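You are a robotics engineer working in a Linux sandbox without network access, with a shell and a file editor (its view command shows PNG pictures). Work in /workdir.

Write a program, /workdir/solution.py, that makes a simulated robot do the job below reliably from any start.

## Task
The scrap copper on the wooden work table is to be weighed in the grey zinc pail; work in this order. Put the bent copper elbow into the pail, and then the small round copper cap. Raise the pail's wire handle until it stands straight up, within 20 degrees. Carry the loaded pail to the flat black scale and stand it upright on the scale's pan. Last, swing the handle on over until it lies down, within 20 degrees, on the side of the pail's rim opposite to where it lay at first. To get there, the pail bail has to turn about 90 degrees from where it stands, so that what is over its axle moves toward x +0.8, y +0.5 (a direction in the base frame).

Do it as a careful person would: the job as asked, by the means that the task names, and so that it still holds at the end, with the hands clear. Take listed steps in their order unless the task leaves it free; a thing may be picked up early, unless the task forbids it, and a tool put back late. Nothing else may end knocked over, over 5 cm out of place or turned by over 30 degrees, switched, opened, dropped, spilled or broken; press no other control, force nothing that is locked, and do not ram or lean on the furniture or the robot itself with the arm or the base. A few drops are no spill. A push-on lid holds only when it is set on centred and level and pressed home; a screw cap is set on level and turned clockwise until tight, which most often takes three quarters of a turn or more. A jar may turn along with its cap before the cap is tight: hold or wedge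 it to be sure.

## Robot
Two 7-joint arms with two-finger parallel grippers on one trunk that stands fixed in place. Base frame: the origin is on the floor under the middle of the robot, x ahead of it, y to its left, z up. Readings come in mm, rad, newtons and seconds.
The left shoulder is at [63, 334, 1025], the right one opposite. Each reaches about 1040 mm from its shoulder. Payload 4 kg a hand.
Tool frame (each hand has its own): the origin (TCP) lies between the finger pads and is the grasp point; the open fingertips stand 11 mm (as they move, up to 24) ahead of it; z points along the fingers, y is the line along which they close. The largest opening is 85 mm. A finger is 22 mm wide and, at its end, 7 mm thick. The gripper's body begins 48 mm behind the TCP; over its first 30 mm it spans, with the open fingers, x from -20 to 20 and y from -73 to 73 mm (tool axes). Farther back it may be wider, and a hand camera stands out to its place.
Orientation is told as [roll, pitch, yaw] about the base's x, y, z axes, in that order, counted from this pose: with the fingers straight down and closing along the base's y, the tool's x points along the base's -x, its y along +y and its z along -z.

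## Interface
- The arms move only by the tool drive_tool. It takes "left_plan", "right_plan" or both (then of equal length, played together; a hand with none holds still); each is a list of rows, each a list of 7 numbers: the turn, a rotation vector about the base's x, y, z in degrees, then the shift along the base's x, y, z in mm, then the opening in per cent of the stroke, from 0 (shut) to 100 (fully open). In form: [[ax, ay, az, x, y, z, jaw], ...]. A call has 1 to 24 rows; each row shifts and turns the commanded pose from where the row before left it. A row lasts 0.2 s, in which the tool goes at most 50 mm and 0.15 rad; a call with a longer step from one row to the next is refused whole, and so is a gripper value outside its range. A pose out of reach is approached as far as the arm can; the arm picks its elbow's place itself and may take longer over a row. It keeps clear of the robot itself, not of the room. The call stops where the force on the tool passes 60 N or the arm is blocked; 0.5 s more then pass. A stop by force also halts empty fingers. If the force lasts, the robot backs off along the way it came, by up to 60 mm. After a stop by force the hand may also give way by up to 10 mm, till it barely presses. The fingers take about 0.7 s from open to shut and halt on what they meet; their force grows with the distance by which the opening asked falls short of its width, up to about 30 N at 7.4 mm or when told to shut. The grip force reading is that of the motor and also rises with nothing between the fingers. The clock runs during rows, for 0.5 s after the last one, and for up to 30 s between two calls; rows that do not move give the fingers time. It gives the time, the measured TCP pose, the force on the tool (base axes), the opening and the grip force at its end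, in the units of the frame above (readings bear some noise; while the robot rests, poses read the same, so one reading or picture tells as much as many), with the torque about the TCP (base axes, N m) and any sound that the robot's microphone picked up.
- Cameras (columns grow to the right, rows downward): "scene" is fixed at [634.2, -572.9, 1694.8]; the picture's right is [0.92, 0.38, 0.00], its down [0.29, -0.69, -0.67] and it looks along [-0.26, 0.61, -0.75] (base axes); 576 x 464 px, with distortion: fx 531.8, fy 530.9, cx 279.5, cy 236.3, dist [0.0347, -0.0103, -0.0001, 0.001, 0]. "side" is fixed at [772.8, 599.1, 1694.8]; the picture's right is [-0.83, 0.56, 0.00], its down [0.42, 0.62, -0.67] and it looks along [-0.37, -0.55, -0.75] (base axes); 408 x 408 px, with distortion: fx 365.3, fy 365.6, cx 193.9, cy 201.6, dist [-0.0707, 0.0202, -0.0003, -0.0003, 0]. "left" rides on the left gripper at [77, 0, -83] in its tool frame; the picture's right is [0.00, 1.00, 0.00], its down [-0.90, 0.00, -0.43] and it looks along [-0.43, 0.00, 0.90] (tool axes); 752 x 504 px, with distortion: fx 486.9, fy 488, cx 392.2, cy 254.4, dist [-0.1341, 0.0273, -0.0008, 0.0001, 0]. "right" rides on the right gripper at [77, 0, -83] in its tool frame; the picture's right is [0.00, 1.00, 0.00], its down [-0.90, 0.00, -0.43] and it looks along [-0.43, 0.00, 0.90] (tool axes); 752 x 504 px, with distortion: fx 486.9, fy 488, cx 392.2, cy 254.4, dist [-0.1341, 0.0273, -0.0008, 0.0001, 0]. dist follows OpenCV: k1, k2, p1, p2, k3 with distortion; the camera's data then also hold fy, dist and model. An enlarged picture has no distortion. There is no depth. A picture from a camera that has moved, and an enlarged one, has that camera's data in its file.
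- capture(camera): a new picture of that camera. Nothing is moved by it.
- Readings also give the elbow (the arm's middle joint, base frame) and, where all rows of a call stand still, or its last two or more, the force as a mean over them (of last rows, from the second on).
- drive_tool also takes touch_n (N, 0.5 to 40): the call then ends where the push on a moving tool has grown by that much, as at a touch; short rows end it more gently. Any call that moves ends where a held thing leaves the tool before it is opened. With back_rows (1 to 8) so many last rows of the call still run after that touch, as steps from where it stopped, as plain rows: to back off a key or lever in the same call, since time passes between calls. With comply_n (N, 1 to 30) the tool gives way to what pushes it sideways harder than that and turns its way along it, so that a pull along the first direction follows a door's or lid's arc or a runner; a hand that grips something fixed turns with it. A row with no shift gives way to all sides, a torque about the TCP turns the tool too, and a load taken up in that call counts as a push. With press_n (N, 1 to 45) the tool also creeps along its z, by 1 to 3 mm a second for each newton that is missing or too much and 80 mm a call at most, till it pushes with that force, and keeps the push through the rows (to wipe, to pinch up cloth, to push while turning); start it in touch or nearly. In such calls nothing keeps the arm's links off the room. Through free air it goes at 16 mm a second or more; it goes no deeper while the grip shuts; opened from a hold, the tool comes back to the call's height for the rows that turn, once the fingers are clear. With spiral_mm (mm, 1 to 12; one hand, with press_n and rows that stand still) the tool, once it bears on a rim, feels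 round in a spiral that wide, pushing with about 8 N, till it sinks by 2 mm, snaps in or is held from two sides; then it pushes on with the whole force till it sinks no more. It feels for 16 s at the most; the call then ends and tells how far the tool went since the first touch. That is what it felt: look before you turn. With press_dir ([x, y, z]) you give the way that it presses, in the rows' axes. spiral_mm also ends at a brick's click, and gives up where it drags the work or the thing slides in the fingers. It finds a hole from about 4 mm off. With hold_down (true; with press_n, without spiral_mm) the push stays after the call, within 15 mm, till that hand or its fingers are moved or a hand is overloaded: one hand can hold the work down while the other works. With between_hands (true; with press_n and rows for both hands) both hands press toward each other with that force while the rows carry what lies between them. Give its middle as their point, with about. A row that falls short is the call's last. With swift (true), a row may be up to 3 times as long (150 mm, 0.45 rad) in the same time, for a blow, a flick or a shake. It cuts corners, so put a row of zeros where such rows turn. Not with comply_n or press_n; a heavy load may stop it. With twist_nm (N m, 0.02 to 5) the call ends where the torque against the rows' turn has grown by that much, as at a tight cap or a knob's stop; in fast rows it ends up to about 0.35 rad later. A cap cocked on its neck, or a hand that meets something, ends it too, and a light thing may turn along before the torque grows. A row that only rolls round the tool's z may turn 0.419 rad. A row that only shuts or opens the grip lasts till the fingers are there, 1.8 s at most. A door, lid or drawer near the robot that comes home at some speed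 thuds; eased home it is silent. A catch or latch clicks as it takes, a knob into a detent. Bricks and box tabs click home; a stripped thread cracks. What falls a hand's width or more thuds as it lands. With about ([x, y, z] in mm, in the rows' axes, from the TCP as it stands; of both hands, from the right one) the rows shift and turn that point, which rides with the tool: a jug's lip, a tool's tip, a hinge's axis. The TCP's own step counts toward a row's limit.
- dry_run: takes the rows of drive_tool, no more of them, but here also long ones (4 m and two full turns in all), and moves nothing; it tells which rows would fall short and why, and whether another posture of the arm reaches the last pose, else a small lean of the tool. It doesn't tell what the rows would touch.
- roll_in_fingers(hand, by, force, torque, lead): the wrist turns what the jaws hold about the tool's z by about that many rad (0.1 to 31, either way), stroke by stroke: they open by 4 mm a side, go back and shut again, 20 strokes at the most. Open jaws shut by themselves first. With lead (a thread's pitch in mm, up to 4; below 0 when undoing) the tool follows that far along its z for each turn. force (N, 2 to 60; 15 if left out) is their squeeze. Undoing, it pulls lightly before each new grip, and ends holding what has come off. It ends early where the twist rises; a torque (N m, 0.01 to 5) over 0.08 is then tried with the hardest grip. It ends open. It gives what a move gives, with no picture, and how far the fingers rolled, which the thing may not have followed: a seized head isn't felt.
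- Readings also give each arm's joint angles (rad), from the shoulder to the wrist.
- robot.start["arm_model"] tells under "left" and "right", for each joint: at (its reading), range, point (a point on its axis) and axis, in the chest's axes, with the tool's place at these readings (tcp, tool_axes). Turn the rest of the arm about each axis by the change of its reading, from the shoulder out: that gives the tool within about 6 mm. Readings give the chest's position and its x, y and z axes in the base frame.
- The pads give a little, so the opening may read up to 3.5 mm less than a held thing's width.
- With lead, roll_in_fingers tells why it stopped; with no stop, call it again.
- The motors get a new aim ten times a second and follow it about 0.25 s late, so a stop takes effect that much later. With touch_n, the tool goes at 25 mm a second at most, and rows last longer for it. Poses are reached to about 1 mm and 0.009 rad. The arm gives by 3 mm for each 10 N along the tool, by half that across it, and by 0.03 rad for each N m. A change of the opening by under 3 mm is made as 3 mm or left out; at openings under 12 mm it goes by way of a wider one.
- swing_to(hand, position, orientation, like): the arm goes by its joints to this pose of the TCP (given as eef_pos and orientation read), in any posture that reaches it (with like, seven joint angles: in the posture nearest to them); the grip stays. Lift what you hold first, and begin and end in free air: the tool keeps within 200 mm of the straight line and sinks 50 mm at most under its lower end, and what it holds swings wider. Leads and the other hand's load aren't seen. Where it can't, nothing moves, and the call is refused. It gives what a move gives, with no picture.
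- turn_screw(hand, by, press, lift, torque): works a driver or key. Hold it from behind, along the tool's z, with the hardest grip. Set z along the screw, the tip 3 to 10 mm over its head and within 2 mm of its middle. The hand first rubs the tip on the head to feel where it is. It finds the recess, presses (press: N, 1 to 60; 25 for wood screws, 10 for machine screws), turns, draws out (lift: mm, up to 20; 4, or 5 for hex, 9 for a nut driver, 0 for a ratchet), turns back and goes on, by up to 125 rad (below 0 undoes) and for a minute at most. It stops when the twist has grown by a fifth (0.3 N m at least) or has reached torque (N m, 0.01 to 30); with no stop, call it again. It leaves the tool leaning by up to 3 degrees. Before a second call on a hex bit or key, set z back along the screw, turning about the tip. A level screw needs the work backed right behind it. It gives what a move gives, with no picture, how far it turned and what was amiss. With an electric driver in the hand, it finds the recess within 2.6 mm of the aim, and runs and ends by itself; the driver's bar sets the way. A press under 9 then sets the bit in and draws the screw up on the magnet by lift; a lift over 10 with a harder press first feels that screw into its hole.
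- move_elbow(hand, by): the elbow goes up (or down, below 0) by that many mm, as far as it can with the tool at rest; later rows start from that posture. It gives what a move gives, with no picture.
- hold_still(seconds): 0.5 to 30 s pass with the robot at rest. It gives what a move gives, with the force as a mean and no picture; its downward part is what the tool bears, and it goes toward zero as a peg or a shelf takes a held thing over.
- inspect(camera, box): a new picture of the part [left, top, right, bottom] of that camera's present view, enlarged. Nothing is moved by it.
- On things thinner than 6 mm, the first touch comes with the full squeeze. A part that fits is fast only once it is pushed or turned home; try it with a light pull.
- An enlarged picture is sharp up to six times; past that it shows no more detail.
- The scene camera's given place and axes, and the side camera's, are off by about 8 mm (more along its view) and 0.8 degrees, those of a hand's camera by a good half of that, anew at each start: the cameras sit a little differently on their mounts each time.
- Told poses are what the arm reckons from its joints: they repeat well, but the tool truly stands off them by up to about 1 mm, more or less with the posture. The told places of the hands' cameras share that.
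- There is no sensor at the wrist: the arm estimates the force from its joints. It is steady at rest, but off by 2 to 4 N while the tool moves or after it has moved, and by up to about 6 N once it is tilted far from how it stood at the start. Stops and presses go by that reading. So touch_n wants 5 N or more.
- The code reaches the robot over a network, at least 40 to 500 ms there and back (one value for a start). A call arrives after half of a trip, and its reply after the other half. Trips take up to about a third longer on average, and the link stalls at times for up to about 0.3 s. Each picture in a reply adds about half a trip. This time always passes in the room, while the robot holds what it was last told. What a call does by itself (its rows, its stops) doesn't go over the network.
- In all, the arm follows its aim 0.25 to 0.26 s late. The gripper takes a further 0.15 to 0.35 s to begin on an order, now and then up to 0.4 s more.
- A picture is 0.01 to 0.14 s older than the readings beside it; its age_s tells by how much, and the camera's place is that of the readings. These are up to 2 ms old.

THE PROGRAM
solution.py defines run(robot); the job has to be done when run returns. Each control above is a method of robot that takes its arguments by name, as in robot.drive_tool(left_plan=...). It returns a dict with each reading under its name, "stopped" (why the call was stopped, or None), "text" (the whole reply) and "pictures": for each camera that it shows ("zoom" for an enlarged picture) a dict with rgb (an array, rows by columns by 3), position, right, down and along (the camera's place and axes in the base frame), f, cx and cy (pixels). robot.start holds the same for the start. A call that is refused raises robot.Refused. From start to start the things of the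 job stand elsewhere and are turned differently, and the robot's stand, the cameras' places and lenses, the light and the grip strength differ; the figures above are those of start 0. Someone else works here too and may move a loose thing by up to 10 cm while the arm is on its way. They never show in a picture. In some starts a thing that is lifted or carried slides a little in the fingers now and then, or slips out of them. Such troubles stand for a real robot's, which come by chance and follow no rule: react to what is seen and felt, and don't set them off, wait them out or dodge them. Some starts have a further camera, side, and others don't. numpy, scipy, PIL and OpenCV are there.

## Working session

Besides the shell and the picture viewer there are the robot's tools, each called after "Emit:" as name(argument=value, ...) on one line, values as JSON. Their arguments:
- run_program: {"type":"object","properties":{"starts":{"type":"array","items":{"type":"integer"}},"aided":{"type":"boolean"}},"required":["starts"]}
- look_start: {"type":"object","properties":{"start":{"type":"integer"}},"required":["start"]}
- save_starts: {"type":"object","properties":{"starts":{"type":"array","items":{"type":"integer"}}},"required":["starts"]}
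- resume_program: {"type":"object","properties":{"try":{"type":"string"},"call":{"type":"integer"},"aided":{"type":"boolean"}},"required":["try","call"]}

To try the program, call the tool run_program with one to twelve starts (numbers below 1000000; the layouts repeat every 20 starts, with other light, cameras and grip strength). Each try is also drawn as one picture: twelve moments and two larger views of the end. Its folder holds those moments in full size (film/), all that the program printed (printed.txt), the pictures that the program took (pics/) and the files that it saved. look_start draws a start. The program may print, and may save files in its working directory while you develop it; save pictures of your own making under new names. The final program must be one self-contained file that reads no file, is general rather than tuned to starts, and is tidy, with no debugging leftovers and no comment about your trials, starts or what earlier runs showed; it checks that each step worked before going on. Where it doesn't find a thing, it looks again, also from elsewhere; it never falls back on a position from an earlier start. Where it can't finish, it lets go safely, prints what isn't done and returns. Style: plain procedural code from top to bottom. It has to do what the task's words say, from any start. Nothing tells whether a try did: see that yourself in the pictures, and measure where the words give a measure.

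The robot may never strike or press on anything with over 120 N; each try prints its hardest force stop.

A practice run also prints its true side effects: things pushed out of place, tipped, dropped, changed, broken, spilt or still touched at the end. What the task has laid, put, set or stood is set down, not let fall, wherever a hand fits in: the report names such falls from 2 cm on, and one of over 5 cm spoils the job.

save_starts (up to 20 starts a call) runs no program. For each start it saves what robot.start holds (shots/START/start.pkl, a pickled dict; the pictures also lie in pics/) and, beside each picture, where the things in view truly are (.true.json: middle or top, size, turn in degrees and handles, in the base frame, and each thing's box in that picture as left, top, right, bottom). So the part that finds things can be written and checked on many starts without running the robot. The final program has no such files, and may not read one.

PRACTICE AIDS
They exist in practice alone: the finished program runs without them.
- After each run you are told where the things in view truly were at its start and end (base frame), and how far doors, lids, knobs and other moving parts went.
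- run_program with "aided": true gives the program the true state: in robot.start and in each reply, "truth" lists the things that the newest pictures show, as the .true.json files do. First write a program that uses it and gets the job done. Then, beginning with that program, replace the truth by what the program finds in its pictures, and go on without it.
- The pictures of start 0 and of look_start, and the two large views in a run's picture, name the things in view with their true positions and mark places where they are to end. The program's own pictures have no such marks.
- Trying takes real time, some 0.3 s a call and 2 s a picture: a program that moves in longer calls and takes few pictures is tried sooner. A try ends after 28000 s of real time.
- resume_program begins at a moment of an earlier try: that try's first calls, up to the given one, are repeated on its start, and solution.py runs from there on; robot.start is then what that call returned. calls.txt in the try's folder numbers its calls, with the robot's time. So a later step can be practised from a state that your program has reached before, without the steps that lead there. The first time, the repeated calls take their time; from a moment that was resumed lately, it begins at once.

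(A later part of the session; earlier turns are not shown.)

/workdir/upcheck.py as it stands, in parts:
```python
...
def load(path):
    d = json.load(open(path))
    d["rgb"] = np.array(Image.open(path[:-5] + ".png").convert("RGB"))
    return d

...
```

View /workdir/view/upright_check.png

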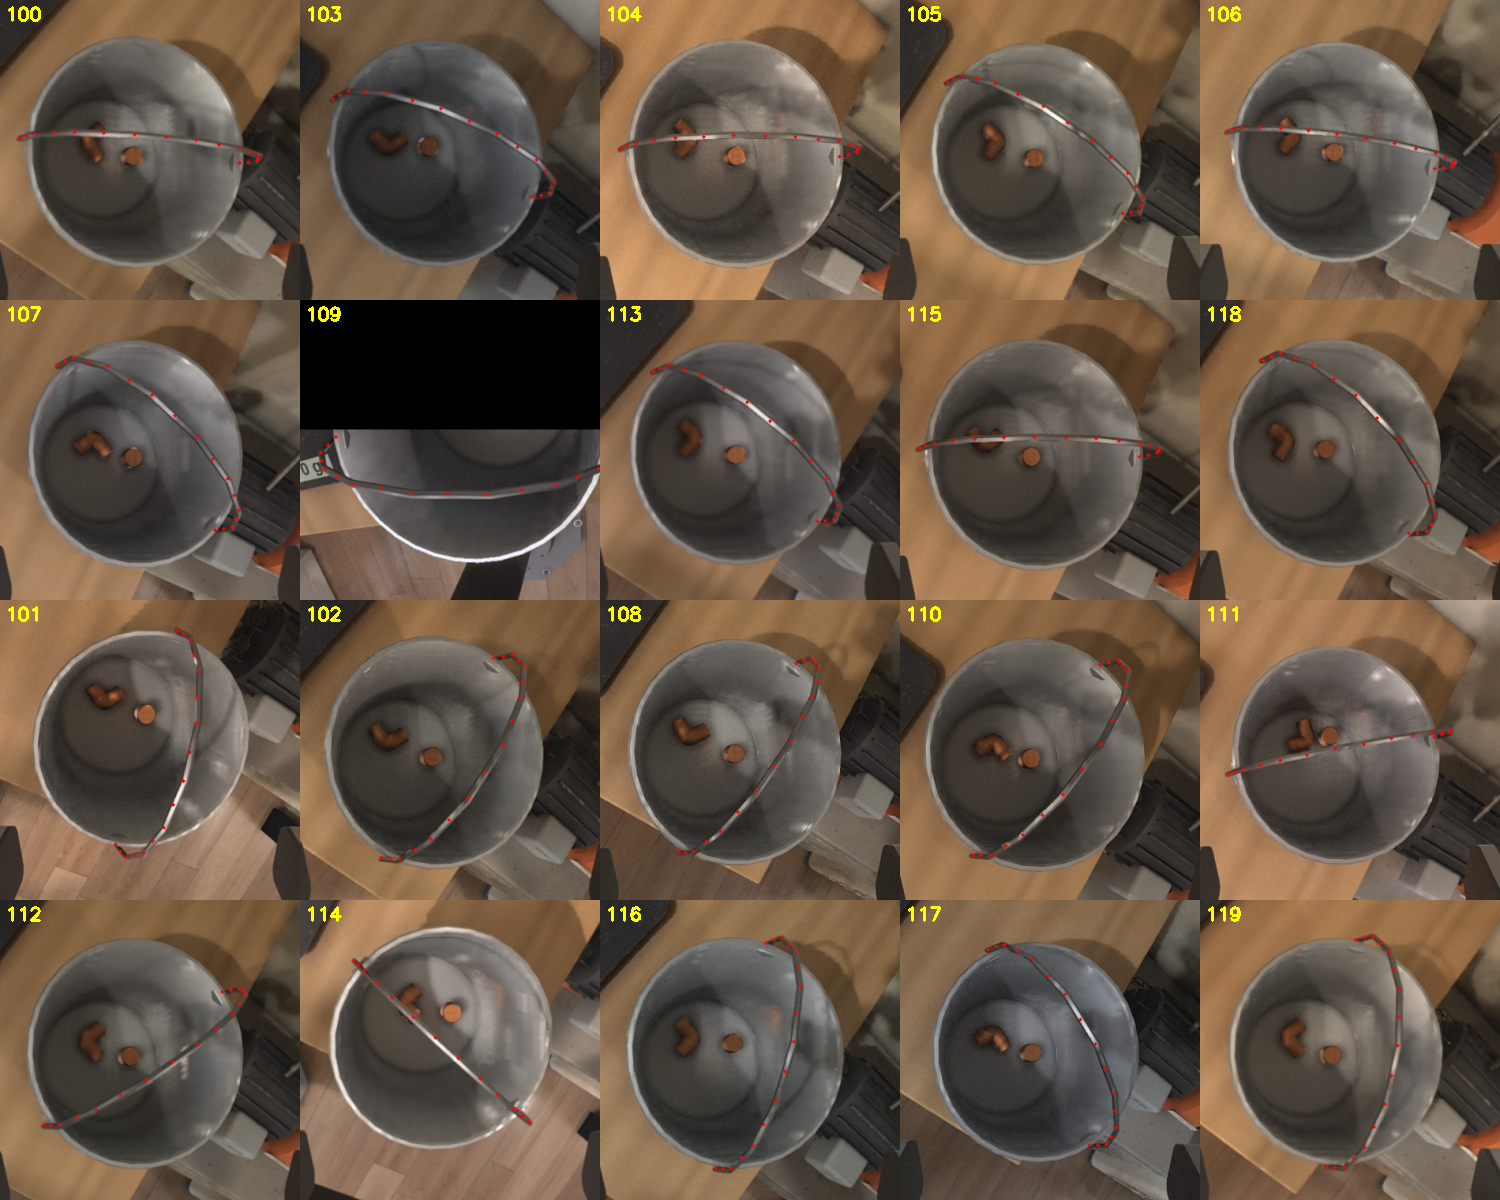

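```bash
cd /workdir && awk '{printf "%s:%s(%s) ", $1, $4, $2}' runs/028_start109/calls.txt; echo; python - <<'EOF'
import glob, json, os
import numpy as np, cv2
from PIL import Image
d="runs/028_start109"
calls=[l.split()[-1] for l in open(d+"/calls.txt") if l.strip()]
pics=sorted(p for p in glob.glob(d+"/pics/*.json") if not os.path.basename(p).startswith("000"))
caps=[i+1 for i,c in enumerate(calls) if c=="capture"]
tiles=[]
for c,p in zip(caps,pics):
    j=json.load(open(p)); print(c,os.path.basename(p),j["position"],j["along"])
    if c>48:
        im=np.array(Image.open(p[:-5]+".png").convert("RGB").resize((376,252)))
        cv2.putText(im,f"call {c}",(5,20),0,0.6,(255,255,0),2); tiles.append(im)
while len(tiles)%4: tiles.append(np.zeros_like(tiles[0]))
Image.fromarray(np.vstack([np.hstack(tiles[i:i+4]) for i in range(0,len(tiles),4)])).save("view/s109.png")
EOF
```

```text
1:drive_tool(3.8) 2:drive_tool(7.5) 3:drive_tool(11.3) 4:drive_tool(15.0) 5:swing_to(19.3) 6:capture(19.4) 7:drive_tool(20.6) 8:capture(20.8) 9:drive_tool(21.9) 10:capture(22.1) 11:drive_tool(25.3) 12:capture(25.4) 13:drive_tool(28.0) 14:capture(28.2) 15:drive_tool(31.3) 16:capture(31.4) 17:capture(33.5) 18:drive_tool(39.1) 19:capture(39.3) 20:drive_tool(41.2) 21:drive_tool(43.2) 22:drive_tool(45.0) 23:drive_tool(46.2) 24:drive_tool(50.1) 25:drive_tool(53.5) 26:capture(53.7) 27:drive_tool(54.7) 28:drive_tool(62.3) 29:drive_tool(64.0) 30:drive_tool(65.2) 31:drive_tool(68.5) 32:drive_tool(71.3) 33:capture(71.5) 34:drive_tool(74.0) 35:capture(74.2) 36:drive_tool(77.3) 37:capture(77.5) 38:drive_tool(82.4) 39:capture(82.5) 40:drive_tool(85.6) 41:drive_tool(87.5) 42:drive_tool(89.0) 43:drive_tool(90.2) 44:drive_tool(95.7) 45:capture(95.9) 46:drive_tool(96.9) 47:drive_tool(104.6) 48:drive_tool(106.3)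 49:drive_tool(107.5) 50:drive_tool(111.0) 51:drive_tool(114.7) 52:capture(114.8) 53:drive_tool(117.4) 54:capture(117.5) 55:drive_tool(120.6) 56:swing_to(124.2) 57:dry_run(124.6) 58:drive_tool(129.1) 59:drive_tool(132.5) 60:capture(132.7) 61:drive_tool(134.9) 62:drive_tool(139.1) 63:drive_tool(140.4) 64:drive_tool(142.3) 65:drive_tool(143.5) 66:drive_tool(145.6) 67:drive_tool(149.0) 68:drive_tool(150.5) 69:capture(150.6) 70:drive_tool(152.6) 71:capture(152.7) 72:drive_tool(155.8) 73:capture(155.9) 74:dry_run(157.9) 75:drive_tool(162.5) 76:capture(162.7) 77:drive_tool(163.7) 78:drive_tool(165.6) 79:drive_tool(167.2) 80:drive_tool(169.5) 81:drive_tool(174.1) 82:capture(174.3) 83:capture(174.6) 84:drive_tool(175.8) 85:drive_tool(178.2) 86:drive_tool(179.7) 87:drive_tool(181.4) 88:drive_tool(185.2) 89:drive_tool(186.7) 90:capture(186.9) 91:drive_tool(190.6) 92:capture(190.8) 93:drive_tool(193.5) 94:capture(193.7) 95:drive_tool(197.3) 96:dry_run(199.6) 97:drive_tool(204.3) 98:capture(204.4) 99:drive_tool(205.5) 100:drive_tool(207.5) 101:drive_tool(209.0) 102:drive_tool(212.2) 103:drive_tool(213.5) 104:drive_tool(218.0) 105:drive_tool(220.4) 106:capture(220.6) 107:drive_tool(223.3) 108:capture(223.5) 109:drive_tool(227.3) 110:swing_to(230.8) 
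6 008_left.json [552.2, 399.5, 1475.6] [0.0938, -0.2665, -0.9593]
8 011_right.json [555.0, -394.4, 1474.8] [0.0977, 0.2638, -0.9597]
10 013_right.json [555.0, -394.4, 1474.8] [0.0977, 0.2638, -0.9597]
12 015_right.json [586.1, -95.7, 1287.0] [-0.1348, -0.3651, -0.9212]
14 018_right.json [633.3, -280.7, 1287.7] [-0.2949, 0.2623, -0.9188]
16 020_left.json [552.4, 399.2, 1475.6] [0.0937, -0.2664, -0.9593]
17 021_left.json [552.4, 399.2, 1475.5] [0.0937, -0.2665, -0.9593]
19 025_right.json [564.2, 355.7, 1083.3] [0.3041, 0.1328, -0.9434]
26 034_right.json [579.5, -136.5, 1200.9] [-0.002, -0.0014, -1.0]
33 043_right.json [585.8, -96.6, 1289.3] [-0.1334, -0.3686, -0.92]
35 046_right.json [632.5, -281.4, 1289.6] [-0.2921, 0.2591, -0.9206]
37 048_left.json [552.6, 399.3, 1475.4] [0.0936, -0.2664, -0.9593]
39 051_right.json [549.3, 160.0, 1085.2] [0.164, -0.0201, -0.9863]
45 059_right.json [605.1, -246.3, 1199.3] [-0.0122, 0.0047, -0.9999]
52 068_right.json [585.2, -98.2, 1290.2] [-0.1268, -0.362, -0.9235]
54 071_right.json [631.9, -281.4, 1289.6] [-0.2894, 0.2586, -0.9217]
60 079_right.json [507.8, -382.0, 1199.1] [0.6375, 0.7599, -0.1266]
69 090_right.json [624.0, -287.2, 1246.7] [-0.5916, 0.5045, -0.629]
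71 092_right.json [632.9, -281.2, 1289.4] [-0.2955, 0.2556, -0.9205]
73 094_left.json [552.7, 399.3, 1475.4] [0.0935, -0.2664, -0.9593]
76 098_right.json [546.4, -245.4, 1255.9] [0.1127, 0.3184, -0.9413]
82 105_right.json [632.3, 14.0, 1240.8] [0.1072, 0.3238, -0.94]
83 106_left.json [552.7, 399.5, 1475.4] [0.0937, -0.2665, -0.9593]
90 114_left.json [552.6, 399.3, 1475.4] [0.0937, -0.2664, -0.9593]
92 117_right.json [538.8, 68.5, 1287.7] [0.2794, -0.2051, -0.938]
94 119_right.json [637.3, -93.4, 1287.3] [-0.0517, 0.3455, -0.937]
98 124_right.json [555.4, 119.4, 1225.6] [0.512, -0.5794, -0.6342]
106 133_right.json [535.0, 69.9, 1307.4] [0.2909, -0.2031, -0.935]
108 135_right.json [634.4, -90.6, 1306.3] [-0.0554, 0.3474, -0.9361]
```

View /workdir/runs/028_start109/film.png

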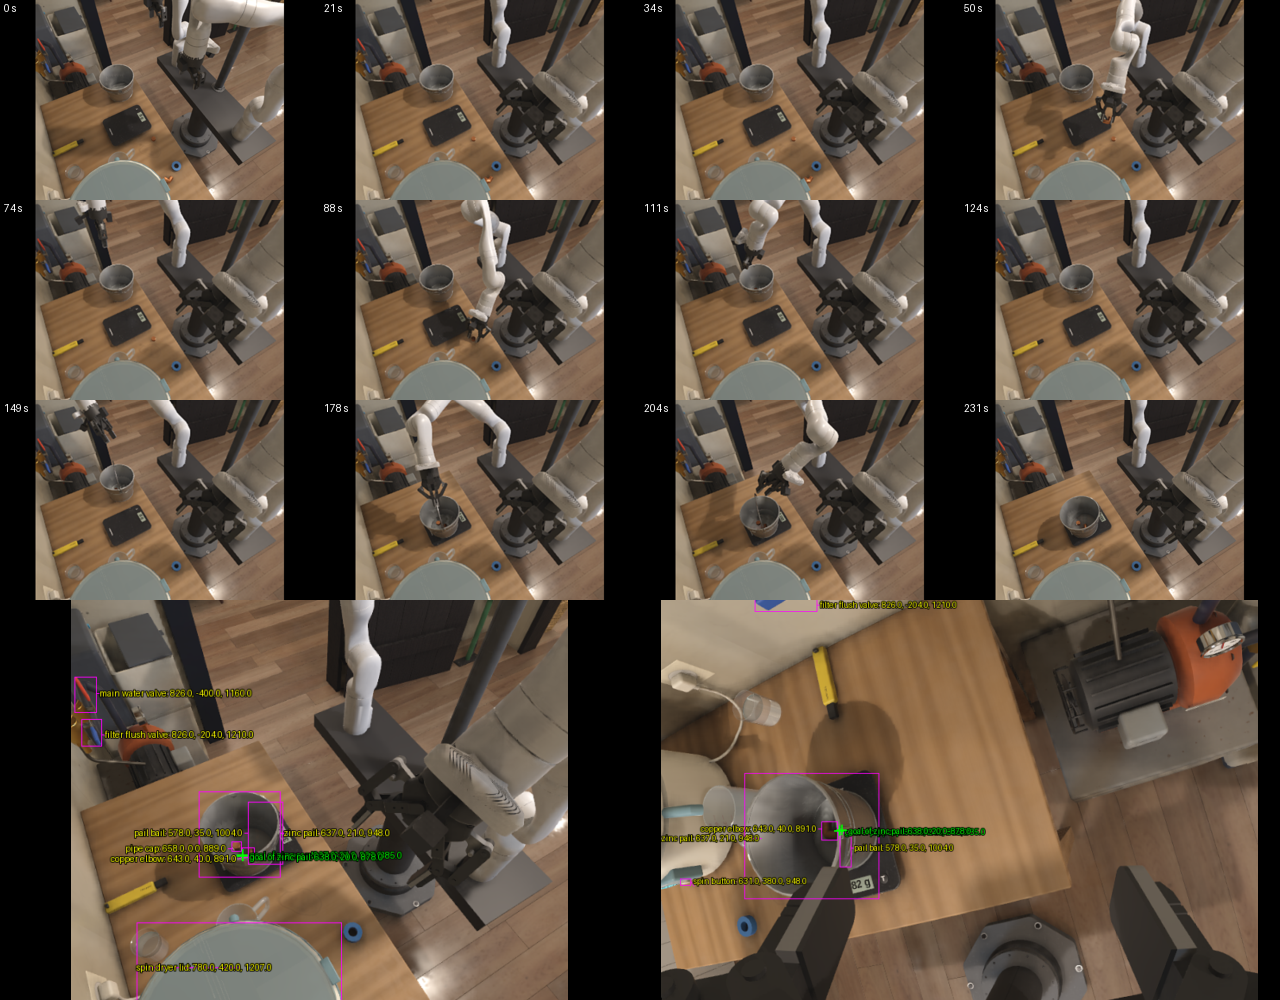

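```bash
cd /workdir && cp solution.py solution_final.bak && cat > solution.py <<'EOF'
def run(robot):
    print(robot.start.get("stopped"))
    print(robot.start["text"][:2500])
    print(robot.start["arm_model"]["right"]["range"] if "arm_model" in robot.start else "")
EOF
ls -d runs/028_start109
```

```text
runs/028_start109
```

Emit:
resume_program(try="028_start109", call=68)

```text
start 109: the program ran to its end; ended at 151 s after 0 calls; force stops 0; side effects: none; picture: runs/030_start109/film.png
truly, at the start (base frame, mm): copper elbow middle [572.0, 360.0, 869.0], turned 114.0 degrees; zinc pail middle [561.0, -202.0, 930.0], turned -102.0 degrees; pipe cap middle [537.0, 159.0, 867.0], turned 135.0 degrees; pail bail middle [620.0, -215.0, 986.0], turned to -0.0 degrees (shut 0.0, open 180.0); kitchen scale pan top [638.0, 20.0, 878.0], turned -90.0 degrees; kitchen scale tare button middle [534.0, -35.0, 879.0], slid to -0.0 (shut 0.0, open 2.0); thread tape middle [510.0, 330.0, 867.0], turned 6.0 degrees; kitchen scale middle [620.0, 20.0, 869.0], turned -90.0 degrees
truly, at the end (base frame, mm): copper elbow middle [565.0, -182.0, 873.0], turned 167.0 degrees; zinc pail middle [560.0, -201.0, 930.0], turned -103.0 degrees; pipe cap middle [581.0, -222.0, 871.0], turned 55.0 degrees; pail bail middle [561.0, -201.0, 1047.0], turned to 88.4 degrees (shut 0.0, open 180.0); kitchen scale pan top [638.0, 20.0, 878.0], turned -90.0 degrees; filter flush valve middle [826.0, -204.0, 1210.0], turned to 0.0 degrees (shut 0.0, open 90.0); spin dryer lid middle [780.0, 420.0, 1207.0], turned to -0.0 degrees (shut 0.0, open 95.0); main water valve middle [826.0, -400.0, 1160.0], turned to 90.0 degrees (shut 0.0, open 90.0); kitchen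 scale tare button middle [534.0, -35.0, 879.0], slid to -0.0 (shut 0.0, open 2.0); kitchen scale middle [620.0, 20.0, 869.0], turned -90.0 degrees; spin button middle [631.0, 380.0, 948.0], slid to -0.0 (shut 0.0, open 3.0)
truly, parts that move: pail bail turns from 0 (shut) to 180 (open) degrees: -0 at the start, -0 to 88.4 on the way, 88.4 at the end; kitchen scale tare button slides from 0 (shut) to 2 (open) mm: -0 at the start, -0 to -0 on the way, -0 at the end; spin dryer lid turns from 0 (shut) to 95 (open) degrees: -0 at the start, -0 to -0 on the way, -0 at the end; filter flush valve turns from 0 (shut) to 90 (open) degrees: 0 at the start, 0 to 0 on the way, 0 at the end; main water valve turns from 0 (shut) to 90 (open) degrees: 90 at the start, 90 to 90 on the way, 90 at the end; dehumidifier switch turns from 0 (shut) to 50 (open) degrees: -0 at the start, -0 to -0 on the way, -0 at the end; pump motor fan turns from 0 (shut) to 360 (open) degrees: 0 at the start, 0 to 0 on the way, 0 at the end; tester switch slides from 0 (shut) to 12 (open) mm: 0 at the start, 0 to 0 on the way, 0 at the end
None
time: 150.5
left_eef_pos: [530.4, 360.4, 1370.7]
left_orientation: [0.318, 0.44, -2.714]
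left_ft_force: [-0.5, 0.4, 1.4]
left_ft_torque: [-0.2, 0.03, 0.18]
left_grip_width: 85.1
left_grip_force: 0.0
left_joint angles: [0.045, 0.19, 0.408, 0.703, -0.361, 1.778, -0.18]
left_elbow: [141.9, 332.0, 1437.0]
right_eef_pos: [535.2, -233.8, 1201.7]
right_orientation: [-0.433, -0.339, 2.944]
right_ft_force: [-0.9, -1.2, 0.1]
right_ft_torque: [0.06, -0.11, -0.26]
right_grip_width: 85.1
right_grip_force: 0.1
right_joint angles: [-0.328, 0.712, -0.826, 0.602, -0.045, 2.046, -0.66]
right_elbow: [315.0, -425.1, 1346.0]
right hand out of reach, approached as far as the arm can: row 3 (row 3: joint 6 at its end (1 is at the shoulder); short by 5.0 mm and 0.07 rad)
right joints allow a turn about the tool's z of: [2.443, -3.84]
chest position: [-0.1, -0.0, 1024.8]
chest axes: [[1.0, 0.0, 0.0], [0.0, 1.0, 0.0], [0.0, 0.0, 1.0]]
[[-3.05433, 3.05433], [-2.19911, 2.19911], [-3.05433, 3.05433], [0.03491, 2.53073], [-3.05433, 3.05433], [-2.04204, 2.04204], [-3.05433, 3.05433]]
```

```bash
cd /workdir && cp solution_final.bak solution.py && md5sum solution.py
```

```text
992bb4f1342d55c3a7b872a1a156da3d  solution.py
```

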